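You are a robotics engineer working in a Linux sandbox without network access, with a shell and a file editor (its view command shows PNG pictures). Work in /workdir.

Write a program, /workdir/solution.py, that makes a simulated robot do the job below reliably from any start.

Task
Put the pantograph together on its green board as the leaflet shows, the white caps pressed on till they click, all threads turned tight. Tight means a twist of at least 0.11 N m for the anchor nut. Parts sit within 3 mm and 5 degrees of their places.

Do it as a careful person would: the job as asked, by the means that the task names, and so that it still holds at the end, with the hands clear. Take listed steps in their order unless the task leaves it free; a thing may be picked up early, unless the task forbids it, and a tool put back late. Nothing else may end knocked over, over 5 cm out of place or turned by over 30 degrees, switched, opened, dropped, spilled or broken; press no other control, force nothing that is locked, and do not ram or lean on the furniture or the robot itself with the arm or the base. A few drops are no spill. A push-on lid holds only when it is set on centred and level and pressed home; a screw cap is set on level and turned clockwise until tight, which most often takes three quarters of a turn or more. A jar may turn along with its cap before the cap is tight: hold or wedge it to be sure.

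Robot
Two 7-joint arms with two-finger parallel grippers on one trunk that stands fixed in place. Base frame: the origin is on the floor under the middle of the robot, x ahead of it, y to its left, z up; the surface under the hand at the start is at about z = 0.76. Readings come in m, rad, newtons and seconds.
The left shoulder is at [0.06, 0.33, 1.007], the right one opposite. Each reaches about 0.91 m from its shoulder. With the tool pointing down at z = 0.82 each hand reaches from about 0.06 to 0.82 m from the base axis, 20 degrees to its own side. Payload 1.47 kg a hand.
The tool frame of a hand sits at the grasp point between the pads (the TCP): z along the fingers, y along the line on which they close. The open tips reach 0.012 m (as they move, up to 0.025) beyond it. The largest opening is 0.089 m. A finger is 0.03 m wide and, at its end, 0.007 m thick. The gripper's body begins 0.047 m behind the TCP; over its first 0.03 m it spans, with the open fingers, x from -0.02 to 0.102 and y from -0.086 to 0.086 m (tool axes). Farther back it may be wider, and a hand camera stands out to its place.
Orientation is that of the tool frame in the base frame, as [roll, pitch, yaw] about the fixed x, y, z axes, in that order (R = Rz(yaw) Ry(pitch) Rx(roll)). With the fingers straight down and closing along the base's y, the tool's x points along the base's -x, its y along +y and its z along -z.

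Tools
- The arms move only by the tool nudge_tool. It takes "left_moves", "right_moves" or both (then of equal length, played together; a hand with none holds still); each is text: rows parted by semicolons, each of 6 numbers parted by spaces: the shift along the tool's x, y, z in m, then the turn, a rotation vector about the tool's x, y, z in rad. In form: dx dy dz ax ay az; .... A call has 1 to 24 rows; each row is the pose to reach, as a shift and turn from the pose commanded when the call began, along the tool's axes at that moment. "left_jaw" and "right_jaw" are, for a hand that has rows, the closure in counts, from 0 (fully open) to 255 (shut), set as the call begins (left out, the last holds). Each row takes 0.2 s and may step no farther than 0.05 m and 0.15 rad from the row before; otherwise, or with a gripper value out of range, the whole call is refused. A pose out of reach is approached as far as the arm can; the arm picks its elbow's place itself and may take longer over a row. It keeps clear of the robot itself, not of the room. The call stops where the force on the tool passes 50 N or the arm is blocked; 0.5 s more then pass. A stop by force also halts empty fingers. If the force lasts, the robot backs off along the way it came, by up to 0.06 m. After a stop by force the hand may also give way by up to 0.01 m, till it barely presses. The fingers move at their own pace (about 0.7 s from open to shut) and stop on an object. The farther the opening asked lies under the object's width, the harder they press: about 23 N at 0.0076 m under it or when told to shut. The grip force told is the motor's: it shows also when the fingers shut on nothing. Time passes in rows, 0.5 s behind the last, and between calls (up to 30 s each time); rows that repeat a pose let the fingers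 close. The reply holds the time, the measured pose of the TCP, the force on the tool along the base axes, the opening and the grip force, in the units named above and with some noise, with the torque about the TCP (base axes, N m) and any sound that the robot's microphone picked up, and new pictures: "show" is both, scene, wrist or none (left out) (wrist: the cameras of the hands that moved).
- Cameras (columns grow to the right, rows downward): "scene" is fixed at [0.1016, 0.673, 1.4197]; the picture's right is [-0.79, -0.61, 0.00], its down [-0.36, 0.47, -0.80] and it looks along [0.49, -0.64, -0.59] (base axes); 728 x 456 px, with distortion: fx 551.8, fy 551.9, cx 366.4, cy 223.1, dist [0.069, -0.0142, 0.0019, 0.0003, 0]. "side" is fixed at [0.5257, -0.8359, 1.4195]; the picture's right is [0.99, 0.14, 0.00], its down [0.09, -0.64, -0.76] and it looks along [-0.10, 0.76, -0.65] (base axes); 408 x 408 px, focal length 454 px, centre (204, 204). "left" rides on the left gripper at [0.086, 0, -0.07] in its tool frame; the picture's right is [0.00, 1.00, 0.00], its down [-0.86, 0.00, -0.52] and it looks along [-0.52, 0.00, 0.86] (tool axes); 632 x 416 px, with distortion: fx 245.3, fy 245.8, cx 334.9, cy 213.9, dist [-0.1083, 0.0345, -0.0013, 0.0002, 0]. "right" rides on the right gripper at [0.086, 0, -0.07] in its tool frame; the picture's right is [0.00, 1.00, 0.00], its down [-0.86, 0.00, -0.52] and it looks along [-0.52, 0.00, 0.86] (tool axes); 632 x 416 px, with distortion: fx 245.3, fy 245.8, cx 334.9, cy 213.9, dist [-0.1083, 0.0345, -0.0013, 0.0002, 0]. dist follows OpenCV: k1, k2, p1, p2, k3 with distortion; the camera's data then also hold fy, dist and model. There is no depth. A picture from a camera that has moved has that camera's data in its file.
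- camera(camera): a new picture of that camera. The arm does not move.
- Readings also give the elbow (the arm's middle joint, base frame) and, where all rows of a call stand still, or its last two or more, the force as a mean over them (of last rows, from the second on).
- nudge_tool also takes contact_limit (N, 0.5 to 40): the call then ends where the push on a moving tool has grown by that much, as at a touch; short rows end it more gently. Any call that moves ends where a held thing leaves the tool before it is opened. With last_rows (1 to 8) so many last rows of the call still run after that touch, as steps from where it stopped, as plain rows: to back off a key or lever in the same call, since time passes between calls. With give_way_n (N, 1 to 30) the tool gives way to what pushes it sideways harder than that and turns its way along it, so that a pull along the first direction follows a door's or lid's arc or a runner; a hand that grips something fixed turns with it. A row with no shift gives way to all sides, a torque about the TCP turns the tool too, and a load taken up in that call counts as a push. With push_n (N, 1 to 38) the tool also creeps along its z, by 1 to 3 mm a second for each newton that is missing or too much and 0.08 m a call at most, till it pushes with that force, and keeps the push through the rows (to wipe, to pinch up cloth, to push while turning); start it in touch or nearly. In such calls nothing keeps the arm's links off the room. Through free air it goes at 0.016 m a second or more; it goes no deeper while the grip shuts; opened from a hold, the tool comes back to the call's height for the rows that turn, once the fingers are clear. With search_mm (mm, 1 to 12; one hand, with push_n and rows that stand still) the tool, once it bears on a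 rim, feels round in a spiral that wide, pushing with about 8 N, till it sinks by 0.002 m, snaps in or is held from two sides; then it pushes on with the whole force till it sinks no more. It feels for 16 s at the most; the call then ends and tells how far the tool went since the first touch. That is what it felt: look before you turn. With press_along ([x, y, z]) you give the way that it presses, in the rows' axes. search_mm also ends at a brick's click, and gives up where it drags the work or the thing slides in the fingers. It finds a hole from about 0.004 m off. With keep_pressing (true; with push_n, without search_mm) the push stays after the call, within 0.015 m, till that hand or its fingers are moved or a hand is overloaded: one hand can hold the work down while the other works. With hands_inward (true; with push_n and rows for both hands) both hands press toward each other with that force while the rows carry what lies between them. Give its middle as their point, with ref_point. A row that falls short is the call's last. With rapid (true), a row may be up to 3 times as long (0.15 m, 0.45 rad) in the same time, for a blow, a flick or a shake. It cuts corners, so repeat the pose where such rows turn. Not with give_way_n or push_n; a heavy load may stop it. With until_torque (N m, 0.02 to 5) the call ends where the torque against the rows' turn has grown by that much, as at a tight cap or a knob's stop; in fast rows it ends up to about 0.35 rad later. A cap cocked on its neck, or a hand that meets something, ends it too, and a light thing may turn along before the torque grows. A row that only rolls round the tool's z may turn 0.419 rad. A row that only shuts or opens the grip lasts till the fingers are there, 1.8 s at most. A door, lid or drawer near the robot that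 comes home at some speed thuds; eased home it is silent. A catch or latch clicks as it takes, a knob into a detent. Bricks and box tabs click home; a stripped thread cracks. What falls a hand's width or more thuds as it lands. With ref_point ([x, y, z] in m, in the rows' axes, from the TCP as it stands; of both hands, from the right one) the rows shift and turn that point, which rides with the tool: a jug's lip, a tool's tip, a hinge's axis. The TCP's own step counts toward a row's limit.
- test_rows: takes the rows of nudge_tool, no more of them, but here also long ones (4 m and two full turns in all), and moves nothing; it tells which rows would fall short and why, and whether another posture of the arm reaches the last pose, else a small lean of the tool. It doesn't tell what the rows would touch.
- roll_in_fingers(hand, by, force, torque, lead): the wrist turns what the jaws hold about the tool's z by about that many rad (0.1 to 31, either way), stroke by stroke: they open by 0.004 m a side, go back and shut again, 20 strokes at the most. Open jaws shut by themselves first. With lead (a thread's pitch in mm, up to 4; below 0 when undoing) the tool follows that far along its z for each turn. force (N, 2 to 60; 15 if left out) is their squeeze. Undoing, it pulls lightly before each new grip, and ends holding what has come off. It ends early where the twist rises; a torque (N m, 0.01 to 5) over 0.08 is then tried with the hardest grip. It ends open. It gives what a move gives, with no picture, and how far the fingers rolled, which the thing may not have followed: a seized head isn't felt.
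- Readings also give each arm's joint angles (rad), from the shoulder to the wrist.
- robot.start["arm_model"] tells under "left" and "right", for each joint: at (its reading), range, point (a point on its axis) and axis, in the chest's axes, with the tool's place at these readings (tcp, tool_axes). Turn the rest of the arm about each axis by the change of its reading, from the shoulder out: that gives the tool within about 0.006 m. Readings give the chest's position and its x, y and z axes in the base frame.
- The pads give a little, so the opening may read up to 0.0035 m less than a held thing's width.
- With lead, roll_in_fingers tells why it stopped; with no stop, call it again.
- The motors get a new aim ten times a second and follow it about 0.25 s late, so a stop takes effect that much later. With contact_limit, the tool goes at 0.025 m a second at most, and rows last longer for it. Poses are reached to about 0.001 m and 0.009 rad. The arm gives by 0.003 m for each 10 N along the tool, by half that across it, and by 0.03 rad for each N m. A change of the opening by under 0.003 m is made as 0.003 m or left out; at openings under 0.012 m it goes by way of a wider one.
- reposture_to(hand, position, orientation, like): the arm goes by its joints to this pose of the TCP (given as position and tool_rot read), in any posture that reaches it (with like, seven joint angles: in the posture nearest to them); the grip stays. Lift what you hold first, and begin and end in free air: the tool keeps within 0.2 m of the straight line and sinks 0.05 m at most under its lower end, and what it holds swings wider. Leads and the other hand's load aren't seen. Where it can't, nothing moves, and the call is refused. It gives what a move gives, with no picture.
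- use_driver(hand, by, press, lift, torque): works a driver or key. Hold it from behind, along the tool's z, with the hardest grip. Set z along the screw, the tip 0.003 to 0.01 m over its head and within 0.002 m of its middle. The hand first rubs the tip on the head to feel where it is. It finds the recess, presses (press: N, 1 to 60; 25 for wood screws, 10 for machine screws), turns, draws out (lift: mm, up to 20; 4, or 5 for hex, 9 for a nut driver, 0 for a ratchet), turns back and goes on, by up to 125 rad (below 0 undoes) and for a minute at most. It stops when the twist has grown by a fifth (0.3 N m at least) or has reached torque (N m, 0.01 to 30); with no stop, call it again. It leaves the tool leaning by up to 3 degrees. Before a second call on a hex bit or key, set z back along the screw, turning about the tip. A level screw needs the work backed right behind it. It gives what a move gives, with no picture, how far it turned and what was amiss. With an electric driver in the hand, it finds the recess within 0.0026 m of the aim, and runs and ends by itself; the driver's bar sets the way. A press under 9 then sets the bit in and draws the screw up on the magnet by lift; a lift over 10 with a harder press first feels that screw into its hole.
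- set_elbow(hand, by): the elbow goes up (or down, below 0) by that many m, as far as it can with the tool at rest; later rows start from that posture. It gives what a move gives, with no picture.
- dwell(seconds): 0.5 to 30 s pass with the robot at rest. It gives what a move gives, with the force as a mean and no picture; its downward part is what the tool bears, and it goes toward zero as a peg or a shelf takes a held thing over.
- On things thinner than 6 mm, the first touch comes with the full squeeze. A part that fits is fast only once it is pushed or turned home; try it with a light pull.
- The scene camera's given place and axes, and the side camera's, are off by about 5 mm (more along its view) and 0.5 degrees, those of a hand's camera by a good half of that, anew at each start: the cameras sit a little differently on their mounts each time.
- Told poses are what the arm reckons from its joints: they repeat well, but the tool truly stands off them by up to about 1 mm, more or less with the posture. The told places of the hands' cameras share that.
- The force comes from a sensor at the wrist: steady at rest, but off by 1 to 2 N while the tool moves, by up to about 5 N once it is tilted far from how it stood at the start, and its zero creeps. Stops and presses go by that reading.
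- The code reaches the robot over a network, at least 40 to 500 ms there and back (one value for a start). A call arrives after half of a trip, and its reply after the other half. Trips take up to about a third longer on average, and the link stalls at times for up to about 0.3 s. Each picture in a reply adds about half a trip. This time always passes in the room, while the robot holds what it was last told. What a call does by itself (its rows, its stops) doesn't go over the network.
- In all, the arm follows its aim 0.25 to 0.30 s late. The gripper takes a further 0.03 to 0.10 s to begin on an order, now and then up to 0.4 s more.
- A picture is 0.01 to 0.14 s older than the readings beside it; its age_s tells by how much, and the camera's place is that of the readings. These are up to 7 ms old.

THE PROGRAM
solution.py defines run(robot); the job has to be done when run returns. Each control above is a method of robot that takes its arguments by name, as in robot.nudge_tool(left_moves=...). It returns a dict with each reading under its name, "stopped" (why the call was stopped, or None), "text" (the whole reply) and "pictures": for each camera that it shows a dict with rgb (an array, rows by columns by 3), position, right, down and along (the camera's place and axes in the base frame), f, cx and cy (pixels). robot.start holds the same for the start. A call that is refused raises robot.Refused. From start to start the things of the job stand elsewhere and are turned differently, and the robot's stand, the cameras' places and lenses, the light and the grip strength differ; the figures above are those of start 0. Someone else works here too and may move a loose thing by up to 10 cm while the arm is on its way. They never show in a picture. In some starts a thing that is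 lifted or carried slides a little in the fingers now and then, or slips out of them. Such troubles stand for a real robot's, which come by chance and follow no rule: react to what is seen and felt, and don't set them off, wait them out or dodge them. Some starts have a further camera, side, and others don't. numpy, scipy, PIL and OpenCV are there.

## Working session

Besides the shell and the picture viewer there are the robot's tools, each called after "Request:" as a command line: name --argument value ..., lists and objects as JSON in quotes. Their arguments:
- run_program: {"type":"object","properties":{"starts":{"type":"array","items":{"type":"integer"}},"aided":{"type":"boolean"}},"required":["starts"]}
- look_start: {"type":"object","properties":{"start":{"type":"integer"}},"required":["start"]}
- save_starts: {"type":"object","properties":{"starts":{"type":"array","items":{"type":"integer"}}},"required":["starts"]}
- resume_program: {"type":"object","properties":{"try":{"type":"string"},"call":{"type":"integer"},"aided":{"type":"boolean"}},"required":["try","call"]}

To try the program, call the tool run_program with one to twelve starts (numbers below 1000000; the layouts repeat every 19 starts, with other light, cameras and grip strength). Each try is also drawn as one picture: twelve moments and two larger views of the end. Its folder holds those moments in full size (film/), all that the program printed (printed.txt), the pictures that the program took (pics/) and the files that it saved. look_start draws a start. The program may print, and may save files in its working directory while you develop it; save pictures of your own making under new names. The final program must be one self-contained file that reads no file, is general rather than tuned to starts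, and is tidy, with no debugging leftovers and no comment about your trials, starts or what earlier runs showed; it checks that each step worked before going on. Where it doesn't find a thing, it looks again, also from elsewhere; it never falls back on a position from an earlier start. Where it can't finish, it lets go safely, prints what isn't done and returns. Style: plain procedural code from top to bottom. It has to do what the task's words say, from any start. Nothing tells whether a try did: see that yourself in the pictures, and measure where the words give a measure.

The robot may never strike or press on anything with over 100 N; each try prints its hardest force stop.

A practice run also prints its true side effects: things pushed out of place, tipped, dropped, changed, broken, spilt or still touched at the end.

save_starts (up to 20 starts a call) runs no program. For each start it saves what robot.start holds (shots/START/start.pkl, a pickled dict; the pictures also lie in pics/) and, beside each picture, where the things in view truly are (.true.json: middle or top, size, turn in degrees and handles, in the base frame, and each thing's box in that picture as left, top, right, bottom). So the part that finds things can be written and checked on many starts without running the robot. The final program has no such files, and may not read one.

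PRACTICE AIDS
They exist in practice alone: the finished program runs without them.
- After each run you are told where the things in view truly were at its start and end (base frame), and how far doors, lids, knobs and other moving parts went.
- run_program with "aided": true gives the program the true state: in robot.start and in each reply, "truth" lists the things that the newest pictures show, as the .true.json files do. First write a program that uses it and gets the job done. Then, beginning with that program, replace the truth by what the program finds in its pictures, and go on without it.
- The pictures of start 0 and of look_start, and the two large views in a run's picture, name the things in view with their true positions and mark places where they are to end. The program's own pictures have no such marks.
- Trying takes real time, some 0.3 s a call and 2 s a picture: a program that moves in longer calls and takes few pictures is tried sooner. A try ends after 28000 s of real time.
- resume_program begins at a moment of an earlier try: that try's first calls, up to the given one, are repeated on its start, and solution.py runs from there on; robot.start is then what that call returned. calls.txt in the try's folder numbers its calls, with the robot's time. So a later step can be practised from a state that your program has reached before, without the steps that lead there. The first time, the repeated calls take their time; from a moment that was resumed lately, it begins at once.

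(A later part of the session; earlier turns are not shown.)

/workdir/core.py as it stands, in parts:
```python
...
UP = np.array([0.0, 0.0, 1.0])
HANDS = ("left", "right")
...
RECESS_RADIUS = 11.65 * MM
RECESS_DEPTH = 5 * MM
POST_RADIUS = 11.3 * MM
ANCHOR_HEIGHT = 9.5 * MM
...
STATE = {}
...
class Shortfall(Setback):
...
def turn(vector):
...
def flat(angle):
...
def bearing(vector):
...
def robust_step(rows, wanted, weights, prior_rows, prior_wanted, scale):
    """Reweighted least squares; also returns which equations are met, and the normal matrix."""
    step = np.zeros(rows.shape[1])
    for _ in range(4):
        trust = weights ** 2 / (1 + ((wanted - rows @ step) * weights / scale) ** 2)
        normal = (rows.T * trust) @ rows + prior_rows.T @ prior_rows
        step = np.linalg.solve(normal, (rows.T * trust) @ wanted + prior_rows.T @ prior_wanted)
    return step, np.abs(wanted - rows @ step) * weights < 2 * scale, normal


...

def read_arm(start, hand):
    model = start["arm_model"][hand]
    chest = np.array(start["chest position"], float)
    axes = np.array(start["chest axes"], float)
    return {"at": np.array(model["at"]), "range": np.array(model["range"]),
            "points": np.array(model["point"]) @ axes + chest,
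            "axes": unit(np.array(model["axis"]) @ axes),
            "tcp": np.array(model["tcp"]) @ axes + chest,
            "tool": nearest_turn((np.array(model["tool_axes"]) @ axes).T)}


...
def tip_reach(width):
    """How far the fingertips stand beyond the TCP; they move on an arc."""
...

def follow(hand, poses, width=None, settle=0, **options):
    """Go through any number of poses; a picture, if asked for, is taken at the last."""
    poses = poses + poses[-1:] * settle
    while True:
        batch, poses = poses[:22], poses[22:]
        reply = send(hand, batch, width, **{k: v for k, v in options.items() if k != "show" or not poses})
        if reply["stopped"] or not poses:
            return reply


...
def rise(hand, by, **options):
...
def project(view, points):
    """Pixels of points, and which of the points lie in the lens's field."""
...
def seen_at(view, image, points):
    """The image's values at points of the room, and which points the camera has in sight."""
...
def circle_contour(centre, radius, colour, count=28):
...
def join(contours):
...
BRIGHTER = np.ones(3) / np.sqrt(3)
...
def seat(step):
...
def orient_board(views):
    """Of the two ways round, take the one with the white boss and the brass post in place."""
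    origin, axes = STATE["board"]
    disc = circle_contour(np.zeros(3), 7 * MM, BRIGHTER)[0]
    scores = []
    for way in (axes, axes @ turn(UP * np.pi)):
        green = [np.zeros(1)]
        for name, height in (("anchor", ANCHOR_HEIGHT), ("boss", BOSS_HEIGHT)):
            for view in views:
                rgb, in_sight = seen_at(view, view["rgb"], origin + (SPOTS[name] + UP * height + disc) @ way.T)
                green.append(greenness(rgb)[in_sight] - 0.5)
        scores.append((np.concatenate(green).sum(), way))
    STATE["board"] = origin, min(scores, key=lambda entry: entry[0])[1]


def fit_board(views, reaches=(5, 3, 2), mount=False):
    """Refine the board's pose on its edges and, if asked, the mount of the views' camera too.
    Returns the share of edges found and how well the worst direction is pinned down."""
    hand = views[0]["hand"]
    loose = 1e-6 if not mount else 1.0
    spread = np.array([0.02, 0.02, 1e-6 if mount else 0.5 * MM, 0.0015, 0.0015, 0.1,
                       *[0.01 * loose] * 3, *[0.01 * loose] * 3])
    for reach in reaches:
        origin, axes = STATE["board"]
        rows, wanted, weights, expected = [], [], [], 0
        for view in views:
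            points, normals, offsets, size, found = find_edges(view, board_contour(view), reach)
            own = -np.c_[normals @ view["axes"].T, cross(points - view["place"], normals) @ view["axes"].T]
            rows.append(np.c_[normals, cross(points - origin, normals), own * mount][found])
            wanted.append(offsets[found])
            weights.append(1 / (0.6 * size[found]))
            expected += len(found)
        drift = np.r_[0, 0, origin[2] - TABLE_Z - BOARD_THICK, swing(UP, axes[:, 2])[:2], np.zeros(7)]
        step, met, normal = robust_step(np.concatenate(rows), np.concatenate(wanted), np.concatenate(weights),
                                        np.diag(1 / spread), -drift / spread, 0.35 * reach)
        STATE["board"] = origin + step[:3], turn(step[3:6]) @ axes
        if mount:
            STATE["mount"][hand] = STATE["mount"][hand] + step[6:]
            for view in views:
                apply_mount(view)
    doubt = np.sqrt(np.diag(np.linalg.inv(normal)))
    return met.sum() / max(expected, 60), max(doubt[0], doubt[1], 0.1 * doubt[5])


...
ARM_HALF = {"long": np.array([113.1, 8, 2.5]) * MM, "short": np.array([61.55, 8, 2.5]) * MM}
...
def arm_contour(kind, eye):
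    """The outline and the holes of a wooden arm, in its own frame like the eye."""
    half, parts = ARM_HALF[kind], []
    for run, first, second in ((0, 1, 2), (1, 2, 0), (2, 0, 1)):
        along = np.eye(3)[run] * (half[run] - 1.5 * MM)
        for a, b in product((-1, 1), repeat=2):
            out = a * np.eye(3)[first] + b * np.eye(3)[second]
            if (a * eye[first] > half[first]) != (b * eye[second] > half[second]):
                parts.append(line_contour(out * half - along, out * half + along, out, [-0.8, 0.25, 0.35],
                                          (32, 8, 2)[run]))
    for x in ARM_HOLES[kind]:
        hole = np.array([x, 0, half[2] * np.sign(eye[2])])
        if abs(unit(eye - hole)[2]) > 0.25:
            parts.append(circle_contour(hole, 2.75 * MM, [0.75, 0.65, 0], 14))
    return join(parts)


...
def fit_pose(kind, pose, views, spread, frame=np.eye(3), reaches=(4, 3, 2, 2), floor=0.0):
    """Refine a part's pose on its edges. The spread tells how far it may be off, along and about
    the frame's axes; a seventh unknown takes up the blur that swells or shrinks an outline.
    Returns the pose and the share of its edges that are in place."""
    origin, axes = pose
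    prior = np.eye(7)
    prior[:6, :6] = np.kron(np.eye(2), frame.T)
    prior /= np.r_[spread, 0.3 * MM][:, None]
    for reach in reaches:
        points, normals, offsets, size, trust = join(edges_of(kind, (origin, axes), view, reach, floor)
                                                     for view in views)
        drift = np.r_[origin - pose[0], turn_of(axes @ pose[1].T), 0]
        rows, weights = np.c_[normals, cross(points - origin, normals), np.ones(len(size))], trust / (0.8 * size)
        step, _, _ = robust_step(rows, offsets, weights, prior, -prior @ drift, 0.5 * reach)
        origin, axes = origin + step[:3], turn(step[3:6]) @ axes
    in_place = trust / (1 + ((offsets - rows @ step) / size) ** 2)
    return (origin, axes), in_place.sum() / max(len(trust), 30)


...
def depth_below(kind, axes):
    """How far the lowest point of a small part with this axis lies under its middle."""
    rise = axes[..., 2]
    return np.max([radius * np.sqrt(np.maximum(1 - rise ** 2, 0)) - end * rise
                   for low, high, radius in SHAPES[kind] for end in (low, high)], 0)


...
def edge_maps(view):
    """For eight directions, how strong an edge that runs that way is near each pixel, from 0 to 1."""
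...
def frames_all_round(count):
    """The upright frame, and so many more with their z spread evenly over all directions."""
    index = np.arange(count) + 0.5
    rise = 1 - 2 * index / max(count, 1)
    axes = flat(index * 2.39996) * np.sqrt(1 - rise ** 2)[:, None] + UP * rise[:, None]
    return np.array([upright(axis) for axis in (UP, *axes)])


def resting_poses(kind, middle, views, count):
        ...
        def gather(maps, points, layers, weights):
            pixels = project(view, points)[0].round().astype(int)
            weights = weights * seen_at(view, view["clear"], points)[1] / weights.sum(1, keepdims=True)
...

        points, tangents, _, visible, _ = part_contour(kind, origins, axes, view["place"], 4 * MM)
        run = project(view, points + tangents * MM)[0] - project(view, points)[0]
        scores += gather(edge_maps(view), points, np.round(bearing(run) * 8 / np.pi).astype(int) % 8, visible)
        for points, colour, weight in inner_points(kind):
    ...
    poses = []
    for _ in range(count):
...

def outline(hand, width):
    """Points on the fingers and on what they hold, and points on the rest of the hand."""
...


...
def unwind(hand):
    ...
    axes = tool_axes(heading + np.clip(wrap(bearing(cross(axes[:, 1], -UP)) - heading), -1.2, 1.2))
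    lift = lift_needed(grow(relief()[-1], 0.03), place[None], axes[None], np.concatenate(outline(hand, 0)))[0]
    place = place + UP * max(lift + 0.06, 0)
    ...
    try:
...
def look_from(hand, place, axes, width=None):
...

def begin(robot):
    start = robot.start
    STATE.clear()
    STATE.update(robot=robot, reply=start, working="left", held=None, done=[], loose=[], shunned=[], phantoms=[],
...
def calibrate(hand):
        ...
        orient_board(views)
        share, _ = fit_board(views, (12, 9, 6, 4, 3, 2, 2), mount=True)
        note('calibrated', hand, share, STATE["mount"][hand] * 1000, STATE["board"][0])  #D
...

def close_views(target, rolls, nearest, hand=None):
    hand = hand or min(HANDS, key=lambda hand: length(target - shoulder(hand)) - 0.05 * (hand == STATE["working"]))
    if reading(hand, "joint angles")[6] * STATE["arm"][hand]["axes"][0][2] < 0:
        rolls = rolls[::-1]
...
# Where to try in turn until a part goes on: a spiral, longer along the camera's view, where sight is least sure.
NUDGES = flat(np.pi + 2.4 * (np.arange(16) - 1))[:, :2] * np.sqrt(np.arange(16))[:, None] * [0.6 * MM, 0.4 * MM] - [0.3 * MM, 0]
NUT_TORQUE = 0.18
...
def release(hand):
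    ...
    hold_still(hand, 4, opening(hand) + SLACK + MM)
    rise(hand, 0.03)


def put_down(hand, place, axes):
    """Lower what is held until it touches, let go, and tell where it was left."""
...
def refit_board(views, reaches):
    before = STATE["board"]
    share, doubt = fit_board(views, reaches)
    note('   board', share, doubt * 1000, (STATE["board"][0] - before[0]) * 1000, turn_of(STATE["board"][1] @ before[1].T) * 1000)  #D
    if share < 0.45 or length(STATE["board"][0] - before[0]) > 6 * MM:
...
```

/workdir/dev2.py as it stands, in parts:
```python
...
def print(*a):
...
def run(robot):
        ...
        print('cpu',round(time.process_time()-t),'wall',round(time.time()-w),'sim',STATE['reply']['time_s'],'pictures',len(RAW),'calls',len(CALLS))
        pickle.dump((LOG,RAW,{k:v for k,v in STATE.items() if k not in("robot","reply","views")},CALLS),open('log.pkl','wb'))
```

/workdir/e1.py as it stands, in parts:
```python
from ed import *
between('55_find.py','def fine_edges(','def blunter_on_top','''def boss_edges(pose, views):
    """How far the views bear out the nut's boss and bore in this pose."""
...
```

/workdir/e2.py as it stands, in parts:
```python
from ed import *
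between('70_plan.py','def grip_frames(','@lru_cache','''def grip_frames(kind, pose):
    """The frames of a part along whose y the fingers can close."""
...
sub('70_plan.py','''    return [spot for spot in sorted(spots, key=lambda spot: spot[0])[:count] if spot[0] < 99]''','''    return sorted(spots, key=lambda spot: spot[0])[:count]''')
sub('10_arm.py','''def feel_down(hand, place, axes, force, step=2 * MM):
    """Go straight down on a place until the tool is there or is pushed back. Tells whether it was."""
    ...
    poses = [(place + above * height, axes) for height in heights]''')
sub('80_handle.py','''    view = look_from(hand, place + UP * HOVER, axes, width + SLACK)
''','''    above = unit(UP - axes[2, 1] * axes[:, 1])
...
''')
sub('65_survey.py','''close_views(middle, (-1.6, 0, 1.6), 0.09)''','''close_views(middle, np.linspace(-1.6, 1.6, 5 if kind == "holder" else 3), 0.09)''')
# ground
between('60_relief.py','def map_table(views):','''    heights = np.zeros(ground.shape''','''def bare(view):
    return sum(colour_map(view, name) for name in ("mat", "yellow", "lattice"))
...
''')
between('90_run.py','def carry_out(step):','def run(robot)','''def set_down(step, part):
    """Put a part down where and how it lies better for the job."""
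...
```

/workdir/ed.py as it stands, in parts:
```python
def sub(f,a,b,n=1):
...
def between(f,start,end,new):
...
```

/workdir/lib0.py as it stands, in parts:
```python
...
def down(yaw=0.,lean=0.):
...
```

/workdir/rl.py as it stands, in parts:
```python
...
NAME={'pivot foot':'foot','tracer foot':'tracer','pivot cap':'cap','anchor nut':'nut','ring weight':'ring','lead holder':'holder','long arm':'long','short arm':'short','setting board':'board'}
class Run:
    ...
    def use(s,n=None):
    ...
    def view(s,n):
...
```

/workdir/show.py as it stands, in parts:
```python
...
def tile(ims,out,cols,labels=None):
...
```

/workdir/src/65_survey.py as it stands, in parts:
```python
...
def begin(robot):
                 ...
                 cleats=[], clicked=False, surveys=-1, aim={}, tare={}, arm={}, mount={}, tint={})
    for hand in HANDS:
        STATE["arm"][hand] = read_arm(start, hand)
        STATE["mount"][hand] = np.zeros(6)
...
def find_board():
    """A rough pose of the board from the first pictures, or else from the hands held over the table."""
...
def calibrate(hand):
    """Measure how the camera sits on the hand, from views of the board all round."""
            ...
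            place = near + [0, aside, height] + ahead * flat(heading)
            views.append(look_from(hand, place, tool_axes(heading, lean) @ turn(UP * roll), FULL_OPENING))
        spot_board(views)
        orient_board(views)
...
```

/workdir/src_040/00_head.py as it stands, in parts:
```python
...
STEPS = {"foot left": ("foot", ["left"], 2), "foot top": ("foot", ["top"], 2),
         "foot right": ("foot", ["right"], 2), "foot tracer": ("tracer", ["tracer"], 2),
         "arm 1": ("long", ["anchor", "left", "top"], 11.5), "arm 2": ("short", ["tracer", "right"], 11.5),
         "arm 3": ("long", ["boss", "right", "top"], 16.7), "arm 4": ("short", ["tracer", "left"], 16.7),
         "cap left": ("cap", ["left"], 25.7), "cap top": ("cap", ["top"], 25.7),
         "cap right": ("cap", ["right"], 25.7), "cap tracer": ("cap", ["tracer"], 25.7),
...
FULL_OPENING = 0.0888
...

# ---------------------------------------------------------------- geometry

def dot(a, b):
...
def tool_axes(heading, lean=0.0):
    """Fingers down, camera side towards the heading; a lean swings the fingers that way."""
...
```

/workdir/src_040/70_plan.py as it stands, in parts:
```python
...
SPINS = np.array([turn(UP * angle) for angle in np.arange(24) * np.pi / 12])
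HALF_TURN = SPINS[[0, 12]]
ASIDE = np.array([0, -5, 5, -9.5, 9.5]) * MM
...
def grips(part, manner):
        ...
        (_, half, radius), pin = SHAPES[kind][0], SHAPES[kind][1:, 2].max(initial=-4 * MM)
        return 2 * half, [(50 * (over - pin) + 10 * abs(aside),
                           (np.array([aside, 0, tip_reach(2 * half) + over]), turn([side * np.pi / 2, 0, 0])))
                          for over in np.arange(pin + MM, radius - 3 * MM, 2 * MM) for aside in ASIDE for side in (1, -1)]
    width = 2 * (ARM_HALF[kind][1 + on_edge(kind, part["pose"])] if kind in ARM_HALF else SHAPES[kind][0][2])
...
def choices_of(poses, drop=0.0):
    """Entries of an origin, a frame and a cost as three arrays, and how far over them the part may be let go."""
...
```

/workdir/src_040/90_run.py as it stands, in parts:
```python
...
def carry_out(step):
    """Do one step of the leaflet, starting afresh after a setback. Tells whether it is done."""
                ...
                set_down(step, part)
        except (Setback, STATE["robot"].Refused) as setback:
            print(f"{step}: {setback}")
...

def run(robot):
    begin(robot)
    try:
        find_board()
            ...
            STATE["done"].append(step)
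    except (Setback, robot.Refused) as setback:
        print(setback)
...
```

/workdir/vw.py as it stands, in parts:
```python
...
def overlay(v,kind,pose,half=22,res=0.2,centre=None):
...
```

```bash
cd /workdir; cat > unused.py <<'E'
import ast,re,glob,collections
s=''.join(open(f).read() for f in sorted(glob.glob('/workdir/src/*.py')))
s=''.join(l for l in s.splitlines(True) if not l.rstrip().endswith('#D'))
t=ast.parse(s)
loads=collections.Counter(n.id for n in ast.walk(t) if isinstance(n,ast.Name) and isinstance(n.ctx,ast.Load))
for n in t.body:
    names=[n.name] if isinstance(n,(ast.FunctionDef,ast.ClassDef)) else [x.id for x in n.targets if isinstance(x,ast.Name)] if isinstance(n,ast.Assign) else []
    for x in names:
        if loads[x]==0: print('unused',x)
    if isinstance(n,ast.FunctionDef):
        ld={m.id for m in ast.walk(n) if isinstance(m,ast.Name) and isinstance(m.ctx,ast.Load)}
        st={m.id for m in ast.walk(n) if isinstance(m,ast.Name) and isinstance(m.ctx,ast.Store)}|{a.arg for a in n.args.args}
        for x in st-ld-{'_'}: print('  local unused',n.name,x)
        top={m.name for m in t.body if isinstance(m,ast.FunctionDef)}
        for x in st&top: print('  shadows',n.name,x)
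        if not ast.get_docstring(n) and len(n.body)>3: print('  no doc',n.name)
print(len(s.splitlines()),'lines; longest',sorted([(len(l),i+1) for i,l in enumerate(s.splitlines())])[-8:])
print(set(re.findall(r'STATE\["(\w+)"\]',s)))
E
python3 unused.py; grep -h "!!" runs/0{30,31,32,37,41}_*/notes.txt | sed 's/#.*//' | sed 's/^!! [a-z0-9 ]*: //' | sort | uniq -c | sort -rn
```

```text
unused RECESS_DEPTH
  no doc read_arm
  shadows follow settle
  shadows orient_board disc
  shadows part_contour outline
  shadows arm_contour run
  shadows depth_below rise
  shadows frames_all_round rise
  shadows resting_poses run
  shadows likeness outline
  shadows map_table outline
  no doc begin
  no doc close_views
  local unused refit_board doubt
  no doc run
1935 lines; longest [(119, 1115), (119, 1141), (120, 1282), (120, 1297), (122, 944), (122, 1458), (128, 1637), (129, 1611)]
{'clicked', 'done', 'views', 'mount', 'held', 'board', 'robot', 'tare', 'loose', 'cleats', 'table', 'home', 'reply', 'shunned', 'surveys', 'arm', 'working', 'tint', 'phantoms', 'aim'}
     34 !! The pantograph is put together. 
     11 a part slipped out of the right hand 
      7 a foot is not where it was seen 
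      3 a cap has moved 
      3 !! The right arm keeps its posture: it found no way there; nothing moved 
      2 a tracer is not where it was seen 
      2 a ring is not where it was seen 
      2 a part slipped out of the left hand 
      2 a nut is not where it was seen 
      2 a cap is not where it was seen 
      1 something is in the way beside a foot 
      1 !! cpu 92 wall 805 sim 1412.10 pictures 206 calls 374 
      1 !! cpu 91 wall 725 sim 1332.80 pictures 202 calls 355 
      1 !! cpu 86 wall 664 sim 1289.50 pictures 190 calls 324 
      1 !! cpu 84 wall 701 sim 1258.90 pictures 189 calls 342 
      1 !! cpu 371 wall 1116 sim 1666.00 pictures 223 calls 438 
      1 !! cpu 298 wall 1148 sim 1690.60 pictures 240 calls 430 
      1 !! cpu 281 wall 1151 sim 1709.10 pictures 234 calls 413 
      1 !! cpu 268 wall 1073 sim 1806.00 pictures 241 calls 441 
      1 !! cpu 260 wall 1110 sim 1634.50 pictures 243 calls 404 
      1 !! cpu 236 wall 1043 sim 1599.10 pictures 220 calls 385 
      1 !! cpu 196 wall 1006 sim 1552.10 pictures 212 calls 396 
      1 !! cpu 192 wall 957 sim 1378.60 pictures 196 calls 332 
      1 !! cpu 178 wall 909 sim 1597.70 pictures 225 calls 392 
      1 !! cpu 174 wall 1001 sim 1963.80 pictures 286 calls 483 
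      1 !! cpu 162 wall 924 sim 1681.50 pictures 243 calls 421 
      1 !! cpu 157 wall 924 sim 1527.40 pictures 206 calls 388 
      1 !! cpu 152 wall 965 sim 1710.20 pictures 226 calls 419 
      1 !! cpu 152 wall 948 sim 1558.60 pictures 221 calls 384 
      1 !! cpu 152 wall 838 sim 1569.10 pictures 216 calls 383 
      1 !! cpu 151 wall 832 sim 1505.20 pictures 210 calls 383 
      1 !! cpu 145 wall 855 sim 1527.30 pictures 222 calls 401 
      1 !! cpu 143 wall 803 sim 1496.80 pictures 216 calls 365 
      1 !! cpu 139 wall 826 sim 1439.80 pictures 216 calls 385 
      1 !! cpu 136 wall 908 sim 1418.50 pictures 194 calls 352 
      1 !! cpu 136 wall 544 sim 935.50 pictures 169 calls 233 
      1 !! cpu 128 wall 798 sim 1492.20 pictures 203 calls 366 
      1 !! cpu 127 wall 771 sim 1404.80 pictures 198 calls 342 
      1 !! cpu 126 wall 751 sim 1287.20 pictures 196 calls 342 
      1 !! cpu 125 wall 756 sim 1400.30 pictures 211 calls 353 
      1 !! cpu 124 wall 792 sim 1522.10 pictures 232 calls 382 
      1 !! cpu 121 wall 770 sim 1376.50 pictures 196 calls 362 
      1 !! cpu 120 wall 803 sim 1579.30 pictures 220 calls 390 
      1 !! cpu 110 wall 818 sim 1531.20 pictures 211 calls 399 
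      1 !! cpu 107 wall 753 sim 1372.80 pictures 216 calls 365 
      1 !! cpu 101 wall 828 sim 1491.00 pictures 199 calls 376 
      1 !! The left arm keeps its posture: it found no way there; nothing moved 
```

```bash
cd /workdir; cat nt.sh; for s in 86 87 88; do echo == $s; grep -n -B6 -A3 "!! [a-z]" runs/041_start$s/notes.txt | grep -v "cpu\|blobs\|  arm \|board" | cut -c1-230; done
```

```text
# nt.sh RUN START [from-pattern] : condensed notes
f=$(ls -d runs/$(printf %03d $1)_start$2)/notes.txt
grep -v "^   board\|^   in hand\|blobs\|^   level\|^  arm\|^hover\|^gripped\|^  ends cap\|rolled None" $f | sed -n "/${3:-.}/,\$p" | cut -c1-${4:-170} | sed -E 's/ c[0-9]+$//; s/\[\[([^]]*)\] \[\1\]\]/[\1]/; s/ \[0\.[0-9]+( 0\.[0-9]+)+\] #/ #/' | awk '/^   touch/{printf "%s",$0; gsub(/.*/,""); t=1; next} {print}' | sed -E 's/\] \[[^]]*\] #[0-9]+   eased ([-0-9.]+) \[[^]]*\]/] eased \1/'
== 86
138-check cap top [[-0.1 0.2 0.1] [-0.1 0.2 0.1]] 1.40 0.77 0.82 #137 c222
139-  ends cap [0.30 -0.30] #140 c226
140-inspect cap 1.21 [0.444 -0.333 0.767] 0.58 [0.13 0.13 0.13] #140 c226
141-   level -0.64 #140 c226
142-PLAN cap right right 0.54 [9.5 0.0 19.5] 0.00 45.00 0.00 831.50 #140 c226
143-hover cap [0.5 2.1 -0.0] 0.28 #141 c227
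144:!! cap right: a cap has moved #141 c227
--
243-   in hand [-0.1 0.0 -0.1] [0.2 -29.7 -0.3] 0.68 #231 c405
244-   touch [0.2 -0.2 -0.6] [0.1 0.3 0.8] #231 c406
246-check ring [[0.4 -0.6 0.1] [0.4 -0.6 0.1]] 1.89 0.66 0.79 #234 c411
247-!! The pantograph is put together. #234 c413
== 87
167-inspect cap 1.11 [0.428 -0.275 0.775] 90.30 [0.14 0.14 0.14] #165 c291
168-   level 0.20 #165 c291
169-SET DOWN cap tracer right 2.02 [9.5 0.0 20.5] 34.79 [0.428 -0.276 0.776] 25.21 8.66 #165 c291
170-hover cap [-0.8 0.3 -0.0] 0.83 #166 c292
171-gripped cap [-1.5 0.0 1.2] 0.86 17.70 28.2 #167 c294
172-inspect cap 0.24 False False [0.14 0.12 0.14] #170 c304
173:!! cap tracer: a cap is not where it was seen #170 c304
--
245-   in hand [-0.5 0.0 -0.4] [0.4 36.2 -0.5] 0.66 #237 c422
246-   touch [0.7 0.2 -0.9] [0.3 0.4 1.9] #237 c423
248-check ring [[0.4 0.1 -0.5] [0.4 0.1 -0.5]] 1.44 0.60 0.81 #240 c428
249-!! The pantograph is put together. #240 c430
== 88
37-check foot top [[0.3 -0.1 -0.4] [0.3 -0.1 -0.4]] 1.47 0.59 0.57 #52 c75
38-inspect foot 0.97 [0.413 -0.296 0.774] 2.44 [0.13 0.13 0.15] #55 c78
39-   level -0.13 #55 c78
40-PLAN foot right right 0.77 [-9.5 0.0 23.9] 0.00 30.00 0.00 305.80 #55 c78
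41-hover foot [0.0 0.5 -0.1] 0.55 #56 c79
42:!! foot right: something is in the way beside a foot #56 c80
--
228-check holder [[0.0 -0.1 -0.0] [0.0 -0.1 -0.0]] 0.86 0.75 0.91 #209 c348
229-inspect ring 1.00 [0.419 -0.367 0.772] 2.18 [0.13 0.13 0.13] #212 c352
230-   level -0.21 #212 c352
231-PLAN ring right 0.21 [0.0 0.0 20.3] 0.00 30.00 0.00 1453.40 #212 c352
232-hover ring [-0.6 -0.4 -0.1] 0.76 #213 c353
233-gripped ring [-0.3 0.0 -0.0] 0.59 24.10 25.9 #214 c355
234:!! ring: a part slipped out of the right hand #214 c357
--
250-   in hand [-0.2 0.0 -0.2] [0.1 24.3 -0.1] 0.74 #240 c396
251-   touch [0.4 0.1 -1.0] [-0.1 0.0 0.6] #240 c397
253-check ring [[1.1 0.4 -0.1] [1.1 0.4 -0.1]] 2.29 0.67 0.78 #243 c402
254-!! The pantograph is put together. #243 c404
```

```bash
cd /workdir; cat > t7.py <<'E'
from rl import *
R=Run(41,88)
for c in R.CALLS[77:82]:
    print(c[0],{k:(v if len(str(v))<60 else str(v)[-100:]) for k,v in c[1].items()}); print('   ',c[2]['stopped'],c[2]['right_position'],c[2]['right_wrist_force'],c[2].get('heard'))
R.use(56); v=R.view(56)
print([(t['name'],t['centre']) for t in v['truth'] if t['name'] in NAME])
ims=[overlay(v,'foot',(np.array([0.413,-0.296,0.773]),np.eye(3)),half=60,res=0.3)]
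R=Run(41,86)
R.use(141); v=R.view(141)
print([(t['name'],t['centre']) for t in v['truth'] if t['name']=='pivot cap'])
print([(t['name'],t['centre']) for t in R.RAW[139]['truth'] if t['name']=='pivot cap'])
ims+=[overlay(v,'cap',(np.array([0.444,-0.333,0.7665]),np.eye(3)),half=60,res=0.3)]
R=Run(41,87)
print([(t['name'],t['centre'],t['tilt']) for t in R.RAW[169]['truth'] if t['name']=='pivot cap'])
R.use(170); v=R.view(170)
ims+=[overlay(v,'cap',(np.array([0.428,-0.276,0.7725]),np.eye(3)),half=60,res=0.3)]
tile(ims,'v/a.png',3)
E
python3 t7.py; sed -n 140,176p runs/041_start87/notes.txt | cut -c1-200
```

```text
nudge_tool {'show': 'wrist', 'right_moves': '02969 -0.02525 -0.02713 0.47383 -0.00045 1.52853; 0.02969 -0.02525 -0.02713 0.47383 -0.00045 1.52853', 'right_jaw': 140}
    None [0.4115, -0.272, 0.8607] [0.1, 0.0, 0.0] None
nudge_tool {'show': 'wrist', 'right_moves': '03739 -0.00609 0.01331 -0.10381 0.28762 -0.68894; 0.03739 -0.00609 0.01331 -0.10381 0.28762 -0.68894', 'right_jaw': 165}
    None [0.4199, -0.3034, 0.8372] [0.4, 0.2, 0.1] None
nudge_tool {'contact_limit': 5, 'right_moves': '.00032 -0.00036 0.04018 0.00045 0.00000 -0.00110; -0.00032 -0.00036 0.04018 0.00045 0.00000 -0.00110'}
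    stopped in row 9 (right hand): the force on the tool changed by as much as was asked; the commanded pose now lies on the row's line, as far along as the tool got [0.4195, -0.3025, 0.8029] [-0.7, -0.3, 1.3] None
nudge_tool {'right_moves': '; 0.00000 0.00014 -0.03925 0.00000 0.00000 0.00000; 0.00000 0.00017 -0.04710 0.00000 0.00000 0.00000'}
    None [0.4195, -0.3026, 0.8501] [-0.1, 0.1, 0.1] None
nudge_tool {'show': 'wrist', 'right_moves': '6133 -0.07636 -0.02979 0.37653 0.34338 -1.63284; -0.26133 -0.07636 -0.02979 0.37653 0.34338 -1.63284', 'right_jaw': 0}
    None [0.2947, -0.0611, 0.8796] [0.1, 0.0, 0.1] None
[('setting board', [0.443, 0.029, 0.778]), ('pivot foot', [0.526, 0.029, 0.783]), ('pivot foot', [0.446, 0.094, 0.783]), ('pivot foot', [0.414, -0.297, 0.782]), ('tracer foot', [0.589, -0.394, 0.771]), ('long arm', [0.454, 0.393, 0.776]), ('long arm', [0.457, 0.343, 0.776]), ('short arm', [0.46, 0.293, 0.776]), ('short arm', [0.463, 0.244, 0.776]), ('lead holder', [0.618, -0.158, 0.767]), ('ring weight', [0.419, -0.367, 0.771]), ('pivot cap', [0.371, -0.31, 0.772]), ('pivot cap', [0.33, -0.336, 0.766]), ('pivot cap', [0.573, -0.274, 0.772]), ('pivot cap', [0.448, -0.304, 0.772]), ('anchor nut', [0.474, -0.243, 0.772])]
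[('pivot cap', [0.549, 0.065, 0.798]), ('pivot cap', [0.328, -0.283, 0.769]), ('pivot cap', [0.472, 0.134, 0.798]), ('pivot cap', [0.384, -0.346, 0.766])]
[('pivot cap', [0.549, 0.065, 0.798]), ('pivot cap', [0.328, -0.283, 0.769]), ('pivot cap', [0.472, 0.134, 0.798]), ('pivot cap', [0.444, -0.333, 0.766])]
[('pivot cap', [0.519, 0.043, 0.798], 0), ('pivot cap', [0.523, -0.086, 0.798], 0), ('pivot cap', [0.408, -0.263, 0.775], 85), ('pivot cap', [0.601, -0.018, 0.798], 0)]
  ends cap [0.30 -0.30] #145 c246
inspect cap 1.08 [0.64 -0.427 0.77] 30.74 [0.16 0.14 0.16] #145 c246
SET DOWN cap right right 2.54 [5.0 0.0 26.0] 20.00 [0.624 -0.384 0.772] 0.00 0.10 #145 c246
hover cap [-0.7 0.2 -0.0] 0.85 #146 c248
gripped cap [0.1 -0.0 0.2] 0.83 18.00 28.1 #147 c250
  ends cap [0.28 -0.28] #150 c260
inspect cap 1.16 [0.625 -0.384 0.773] 0.97 [0.14 0.14 0.14] #150 c260
   level -0.11 #150 c260
PLAN cap right right 0.28 [0.0 0.0 19.5] 0.00 30.00 0.00 910.90 #150 c260
hover cap [-0.3 0.0 -0.0] 0.81 #151 c261
gripped cap [-1.0 0.0 0.3] 0.41 17.70 28.4 #152 c263
   board 0.88 0.04 [0.0 0.3 0.0] [-0.9 1.3 0.0] #153 c265
   in hand [0.2 -0.0 0.2] [0.1 7.7 -0.1] 0.80 #153 c265
   board 0.89 0.03 [0.1 -0.1 0.1] [1.1 0.3 -0.3] #154 c266
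   in hand [0.1 0.0 0.1] [0.1 6.8 -0.1] 0.73 #154 c266
   touch [0.2 0.4 6.2] [-0.1 0.0 -0.2] #154 c267
   eased -1.52 [-1.1 -0.2 4.0] #154 c268
   pressed 24 [-0.2 0.2 -1.8] 1 #154 c269
   board 0.90 0.04 [0.4 0.3 0.1] [-1.0 -0.7 3.2] #157 c274
check cap right [[-0.3 -0.2 0.2] [-0.3 -0.2 0.2]] 1.45 0.78 0.84 #157 c274
  ends cap [0.36 -0.33] #160 c278
inspect cap 1.05 [0.375 -0.327 0.769] 84.90 [0.16 0.14 0.16] #160 c278
   level -0.51 #160 c278
SET DOWN cap tracer right 1.93 [0.0 0.0 23.0] 0.00 [0.428 -0.276 0.775] 90.00 0.00 #160 c278
hover cap [0.2 0.1 -0.1] 0.72 #161 c279
gripped cap [0.3 -0.0 0.9] 0.54 18.00 27.9 #162 c281
  ends cap [0.02 -0.02] #165 c291
inspect cap 1.11 [0.428 -0.275 0.775] 90.30 [0.14 0.14 0.14] #165 c291
   level 0.20 #165 c291
SET DOWN cap tracer right 2.02 [9.5 0.0 20.5] 34.79 [0.428 -0.276 0.776] 25.21 8.66 #165 c291
hover cap [-0.8 0.3 -0.0] 0.83 #166 c292
gripped cap [-1.5 0.0 1.2] 0.86 17.70 28.2 #167 c294
inspect cap 0.24 False False [0.14 0.12 0.14] #170 c304
!! cap tracer: a cap is not where it was seen #170 c304
survey board 0.88 [0.518 -0.022 0.772] #186 c323
  blobs grey 16 0 [0.97 0.92 0.61 0.58 0.53 0.48] #186 c323
  blobs red 1 0 [] #186 c323
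```

View /workdir/v/a.png

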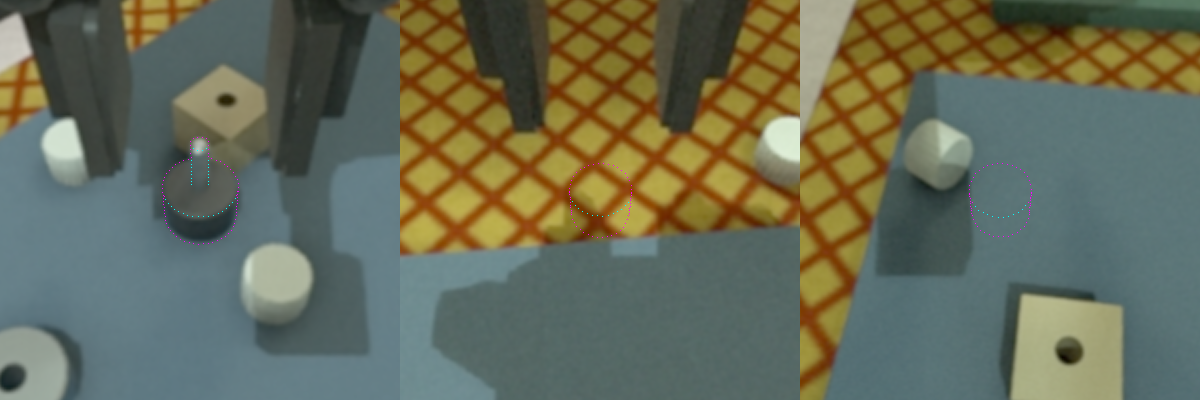

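```bash
cd /workdir; cat > e.py <<'E'
from ed import *
sub('00_head.py','RECESS_DEPTH = 5 * MM\n','')
sub('00_head.py','"""Reweighted least squares; also returns which equations are met, and the normal matrix."""','"""Reweighted least squares; also returns which equations are met."""')
sub('00_head.py',' < 2 * scale, normal',' < 2 * scale')
sub('50_parts.py','step, _, _ = robust_step','step, _ = robust_step')
sub('30_board.py','''        step, met, normal = robust_step(np.concatenate(rows), np.concatenate(wanted), np.concatenate(weights),
                                        np.diag(1 / spread), -drift / spread, 0.35 * reach)''','''        step, met = robust_step(np.concatenate(rows), np.concatenate(wanted), np.concatenate(weights),
                                np.diag(1 / spread), -drift / spread, 0.35 * reach)''')
sub('30_board.py','''    doubt = np.sqrt(np.diag(np.linalg.inv(normal)))
    return met.sum() / max(expected, 60), max(doubt[0], doubt[1], 0.1 * doubt[5])''','''    return met.sum() / max(expected, 60)''')
sub('30_board.py','Returns the share of edges found and how well the worst direction is pinned down."""','Returns the share of edges found."""')
sub('65_survey.py','share, _ = fit_board','share = fit_board',0)
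sub('80_handle.py','share, doubt = fit_board','share = fit_board')
sub('80_handle.py',"share, doubt * 1000, ","share, ")
sub('30_board.py','    disc = circle_contour(np.zeros(3), 7 * MM, BRIGHTER)[0]','    ring = circle_contour(np.zeros(3), 7 * MM, BRIGHTER)[0]')
sub('30_board.py','UP * height + disc) @','UP * height + ring) @')
sub('10_arm.py','def follow(hand, poses, width=None, settle=0, **options):\n    """Go through any number of poses; a picture, if asked for, is taken at the last."""\n    poses = poses + poses[-1:] * settle',
 'def follow(hand, poses, width=None, rest=0, **options):\n    """Go through any number of poses and rest for so many rows at the last. A picture, if asked for, is taken there."""\n    poses = poses + poses[-1:] * rest')
for f in ('10_arm.py','60_relief.py','80_handle.py'): sub(f,'settle=','rest=',0)
sub('60_relief.py','def outline(hand, width):','def hand_and_load(hand, width):')
sub('60_relief.py','outline(hand, width)','hand_and_load(hand, width)')
sub('60_relief.py','outline(hand, 0)','hand_and_load(hand, 0)')
sub('50_parts.py','for run, first, second in','for way, first, second in')
sub('50_parts.py','np.eye(3)[run] * (half[run] - 1.5 * MM)','np.eye(3)[way] * (half[way] - 1.5 * MM)')
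sub('50_parts.py','(32, 8, 2)[run]','(32, 8, 2)[way]')
sub('55_find.py','''    rise = axes[..., 2]
    return np.max([radius * np.sqrt(np.maximum(1 - rise ** 2, 0)) - end * rise''','''    climb = axes[..., 2]
    return np.max([radius * np.sqrt(np.maximum(1 - climb ** 2, 0)) - end * climb''')
sub('55_find.py','''    rise = 1 - 2 * index / max(count, 1)
    axes = flat(index * 2.39996) * np.sqrt(1 - rise ** 2)[:, None] + UP * rise[:, None]''','''    climb = 1 - 2 * index / max(count, 1)
    axes = flat(index * 2.39996) * np.sqrt(1 - climb ** 2)[:, None] + UP * climb[:, None]''')
sub('55_find.py','''        run = project(view, points + tangents * MM)[0] - project(view, points)[0]
        scores += gather(edge_maps(view), points, np.round(bearing(run) * 8''','''        along = project(view, points + tangents * MM)[0] - project(view, points)[0]
        scores += gather(edge_maps(view), points, np.round(bearing(along) * 8''')
sub('10_arm.py','def read_arm(start, hand):\n','def read_arm(start, hand):\n    """An arm\'s joints and tool in the base frame."""\n')
sub('65_survey.py','def begin(robot):\n','def begin(robot):\n    """Set up all that the program keeps track of."""\n')
sub('65_survey.py','def close_views(target, rolls, nearest, hand=None):\n','def close_views(target, rolls, nearest, hand=None):\n    """Close views of a target from several sides, by this hand or the nearer one."""\n')
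sub('80_handle.py','''    rise(hand, 0.03)
    return STATE["clicked"]
''','''    rise(hand, 0.03)
    # A cap that was home already does not click again.
    return STATE["clicked"] or middle[2] < seat(step)[0][2] + 0.5 * MM
''')
sub('80_handle.py','''NUDGES = flat(np.pi + 2.4 * (np.arange(16) - 1))[:, :2] * np.sqrt(np.arange(16))[:, None] * [0.6 * MM, 0.4 * MM] - [0.3 * MM, 0]''',
'''NUDGES = [(flat(np.pi + 2.4 * (k - 1))[:2] * np.sqrt(k) * [0.6, 0.4] - [0.3, 0]) * MM for k in range(16)]''')
E
python3 e.py; python3 build.py dev2.py tmp_stop.py; python3 unused.py; python3 - <<'E'
import sys; sys.path.insert(0,'/workdir')
import core, numpy as np
MM=1e-3
old=core.flat(np.pi + 2.4 * (np.arange(16) - 1))[:, :2] * np.sqrt(np.arange(16))[:, None] * [0.6 * MM, 0.4 * MM] - [0.3 * MM, 0]
print(np.abs(np.array(core.NUDGES)-old).max())
E
cat src/*.py | grep -v "#D$" | awk 'length>120{print length": "$0}'; grep -h "^check cap" runs/0{30,31,32,37,41}_*/notes.txt | awk '{print $6}' | tr -d ']' | sort -n | uniq -c | tr '\n' ';'
```

```text
unused run
  no doc run
1937 lines; longest [(119, 1114), (119, 1140), (120, 286), (120, 1282), (120, 1297), (122, 943), (122, 1459), (129, 1612)]
{'clicked', 'home', 'working', 'phantoms', 'reply', 'loose', 'held', 'board', 'tint', 'shunned', 'surveys', 'aim', 'mount', 'robot', 'arm', 'tare', 'cleats', 'done', 'table', 'views'}
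4.336808689942018e-19
122:             inner, outer = (seen_at(view, view["rgb"], face + radius * ring)[0].mean(-1) for radius in (1.2 * MM, 5 * MM))
122:                           for over in np.arange(pin + MM, radius - 3 * MM, 2 * MM) for aside in ASIDE for side in (1, -1)]
129:         ends = choices_of(((origin, way, later["cost"]) for way in frame @ (HALF_TURN if kind in ARM_HALF else SPINS)), rests[3])
      1 -0.7;      6 -0.3;      7 -0.2;      9 -0.1;      5 -0.0;     12 0.0;     13 0.1;     20 0.2;     14 0.3;     17 0.4;     13 0.5;      5 0.6;      3 0.7;      1 0.8;      3 0.9;      4 1.0;      1 1.1;      1 1.2;      2 1.3;      3 1.4;      1 1.5;      4 1.6;      1 1.7;      2 1.8;      1 1.9;
```

```bash
cd /workdir; grep -h "^check cap" runs/041_*/notes.txt | awk '{print $6}' | tr -d ']' | sort -n | uniq -c | tr '\n' ';'; cat > e.py <<'E'
from ed import *
sub('55_find.py','''            inner, outer = (seen_at(view, view["rgb"], face + radius * ring)[0].mean(-1) for radius in (1.2 * MM, 5 * MM))''',
'''            inner, outer = (seen_at(view, view["rgb"], face + radius * MM * ring)[0].mean(-1) for radius in (1.2, 5))''')
sub('70_plan.py','''                          for over in np.arange(pin + MM, radius - 3 * MM, 2 * MM) for aside in ASIDE for side in (1, -1)]''',
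'''                          for over, aside, side in product(np.arange(pin + MM, radius - 3 * MM, 2 * MM), ASIDE, (1, -1))]''')
sub('70_plan.py','''        return 2 * half, [(50 * (over - pin) + 10 * abs(aside),
                           (np.array([aside, 0, tip_reach(2 * half) + over]), turn([side * np.pi / 2, 0, 0])))
                          for over, aside, side in product(np.arange(pin + MM, radius - 3 * MM, 2 * MM), ASIDE, (1, -1))]''',
'''        overs = np.arange(pin + MM, radius - 3 * MM, 2 * MM)
        return 2 * half, [(50 * (over - pin) + 10 * abs(aside),
                           (np.array([aside, 0, tip_reach(2 * half) + over]), turn([side * np.pi / 2, 0, 0])))
                          for over, aside, side in product(overs, ASIDE, (1, -1))]''')
sub('70_plan.py','''        ends = choices_of(((origin, way, later["cost"]) for way in frame @ (HALF_TURN if kind in ARM_HALF else SPINS)), rests[3])''',
'''        ways = frame @ (HALF_TURN if kind in ARM_HALF else SPINS)
        ends = choices_of(((origin, way, later["cost"]) for way in ways), rests[3])''')
sub('90_run.py','''def run(robot):
''','''def run(robot):
    """Do the steps in order for as long as they succeed, then let go and withdraw."""
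''')
sub('90_run.py','except (Setback, STATE["robot"].Refused) as setback:','except STATE["setbacks"] as setback:')
sub('90_run.py','except (Setback, robot.Refused) as setback:','except STATE["setbacks"] as setback:',0)
sub('65_survey.py','''    for hand in HANDS:
        STATE["arm"][hand] = read_arm''','''    # A refused call and a fit that finds nothing to work on are setbacks like any other.
    STATE["setbacks"] = (Setback, robot.Refused, ValueError)
    for hand in HANDS:
        STATE["arm"][hand] = read_arm''')
E
python3 e.py; sed -i 's/if k not in("robot","reply","views")/if k not in("robot","reply","views","setbacks")/' dev2.py; python3 build.py dev2.py tmp_stop.py; python3 unused.py; python3 -c "import core"
```

```text
      2 -0.3;      1 -0.2;      2 -0.1;      2 -0.0;      2 0.0;      4 0.1;      5 0.2;      3 0.3;      3 0.4;      3 0.5;      1 0.6;      1 0.7;      1 0.9;      3 1.0;unused run
1942 lines; longest [(118, 1568), (118, 1848), (119, 505), (119, 1114), (119, 1140), (120, 286), (120, 1284), (120, 1299)]
{'shunned', 'arm', 'phantoms', 'setbacks', 'working', 'aim', 'table', 'robot', 'done', 'cleats', 'tint', 'home', 'loose', 'board', 'reply', 'held', 'views', 'mount', 'clicked', 'surveys', 'tare'}
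```

```bash
cd /workdir; cat > e.py <<'E'
from ed import *
sub('00_head.py','''# ---------------------------------------------------------------- geometry
''','''def attempt(action, *arguments):
    """What an action returns, or None if it meets with a setback."""
    try:
        return action(*arguments)
    except STATE["setbacks"] as setback:
        print(setback)
        return None


# ---------------------------------------------------------------- geometry
''')
sub('65_survey.py','''            views.append(look_from(hand, place, tool_axes(heading, lean) @ turn(UP * roll), FULL_OPENING))
''','''            if view := attempt(look_from, hand, place, tool_axes(heading, lean) @ turn(UP * roll), FULL_OPENING):
                views.append(view)
''')
between('90_run.py','def run(robot):',None,'''def assemble():
    """Do the steps in order for as long as they succeed."""
    find_board()
    for hand in ("right", "left"):
        calibrate(hand)
    for step in STEPS:
        if not carry_out(step):
            return
        STATE["done"].append(step)


def run(robot):
    begin(robot)
    attempt(assemble)
    attempt(recover)
    if "table" in STATE:
        attempt(park, STATE["working"])
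    left = [step for step in STEPS if step not in STATE["done"]]
    print(f"Not done: {', '.join(left)}." if left else "The pantograph is put together.")
''')
E
python3 e.py; python3 build.py dev2.py tmp_stop.py; python3 unused.py; python3 -c "import core"
```

```text
unused run
  no doc run
1951 lines; longest [(118, 1578), (118, 1858), (119, 514), (119, 1123), (119, 1149), (120, 295), (120, 1294), (120, 1309)]
{'phantoms', 'table', 'arm', 'aim', 'shunned', 'tare', 'loose', 'reply', 'setbacks', 'robot', 'cleats', 'home', 'board', 'tint', 'clicked', 'working', 'views', 'mount', 'done', 'surveys', 'held'}
```

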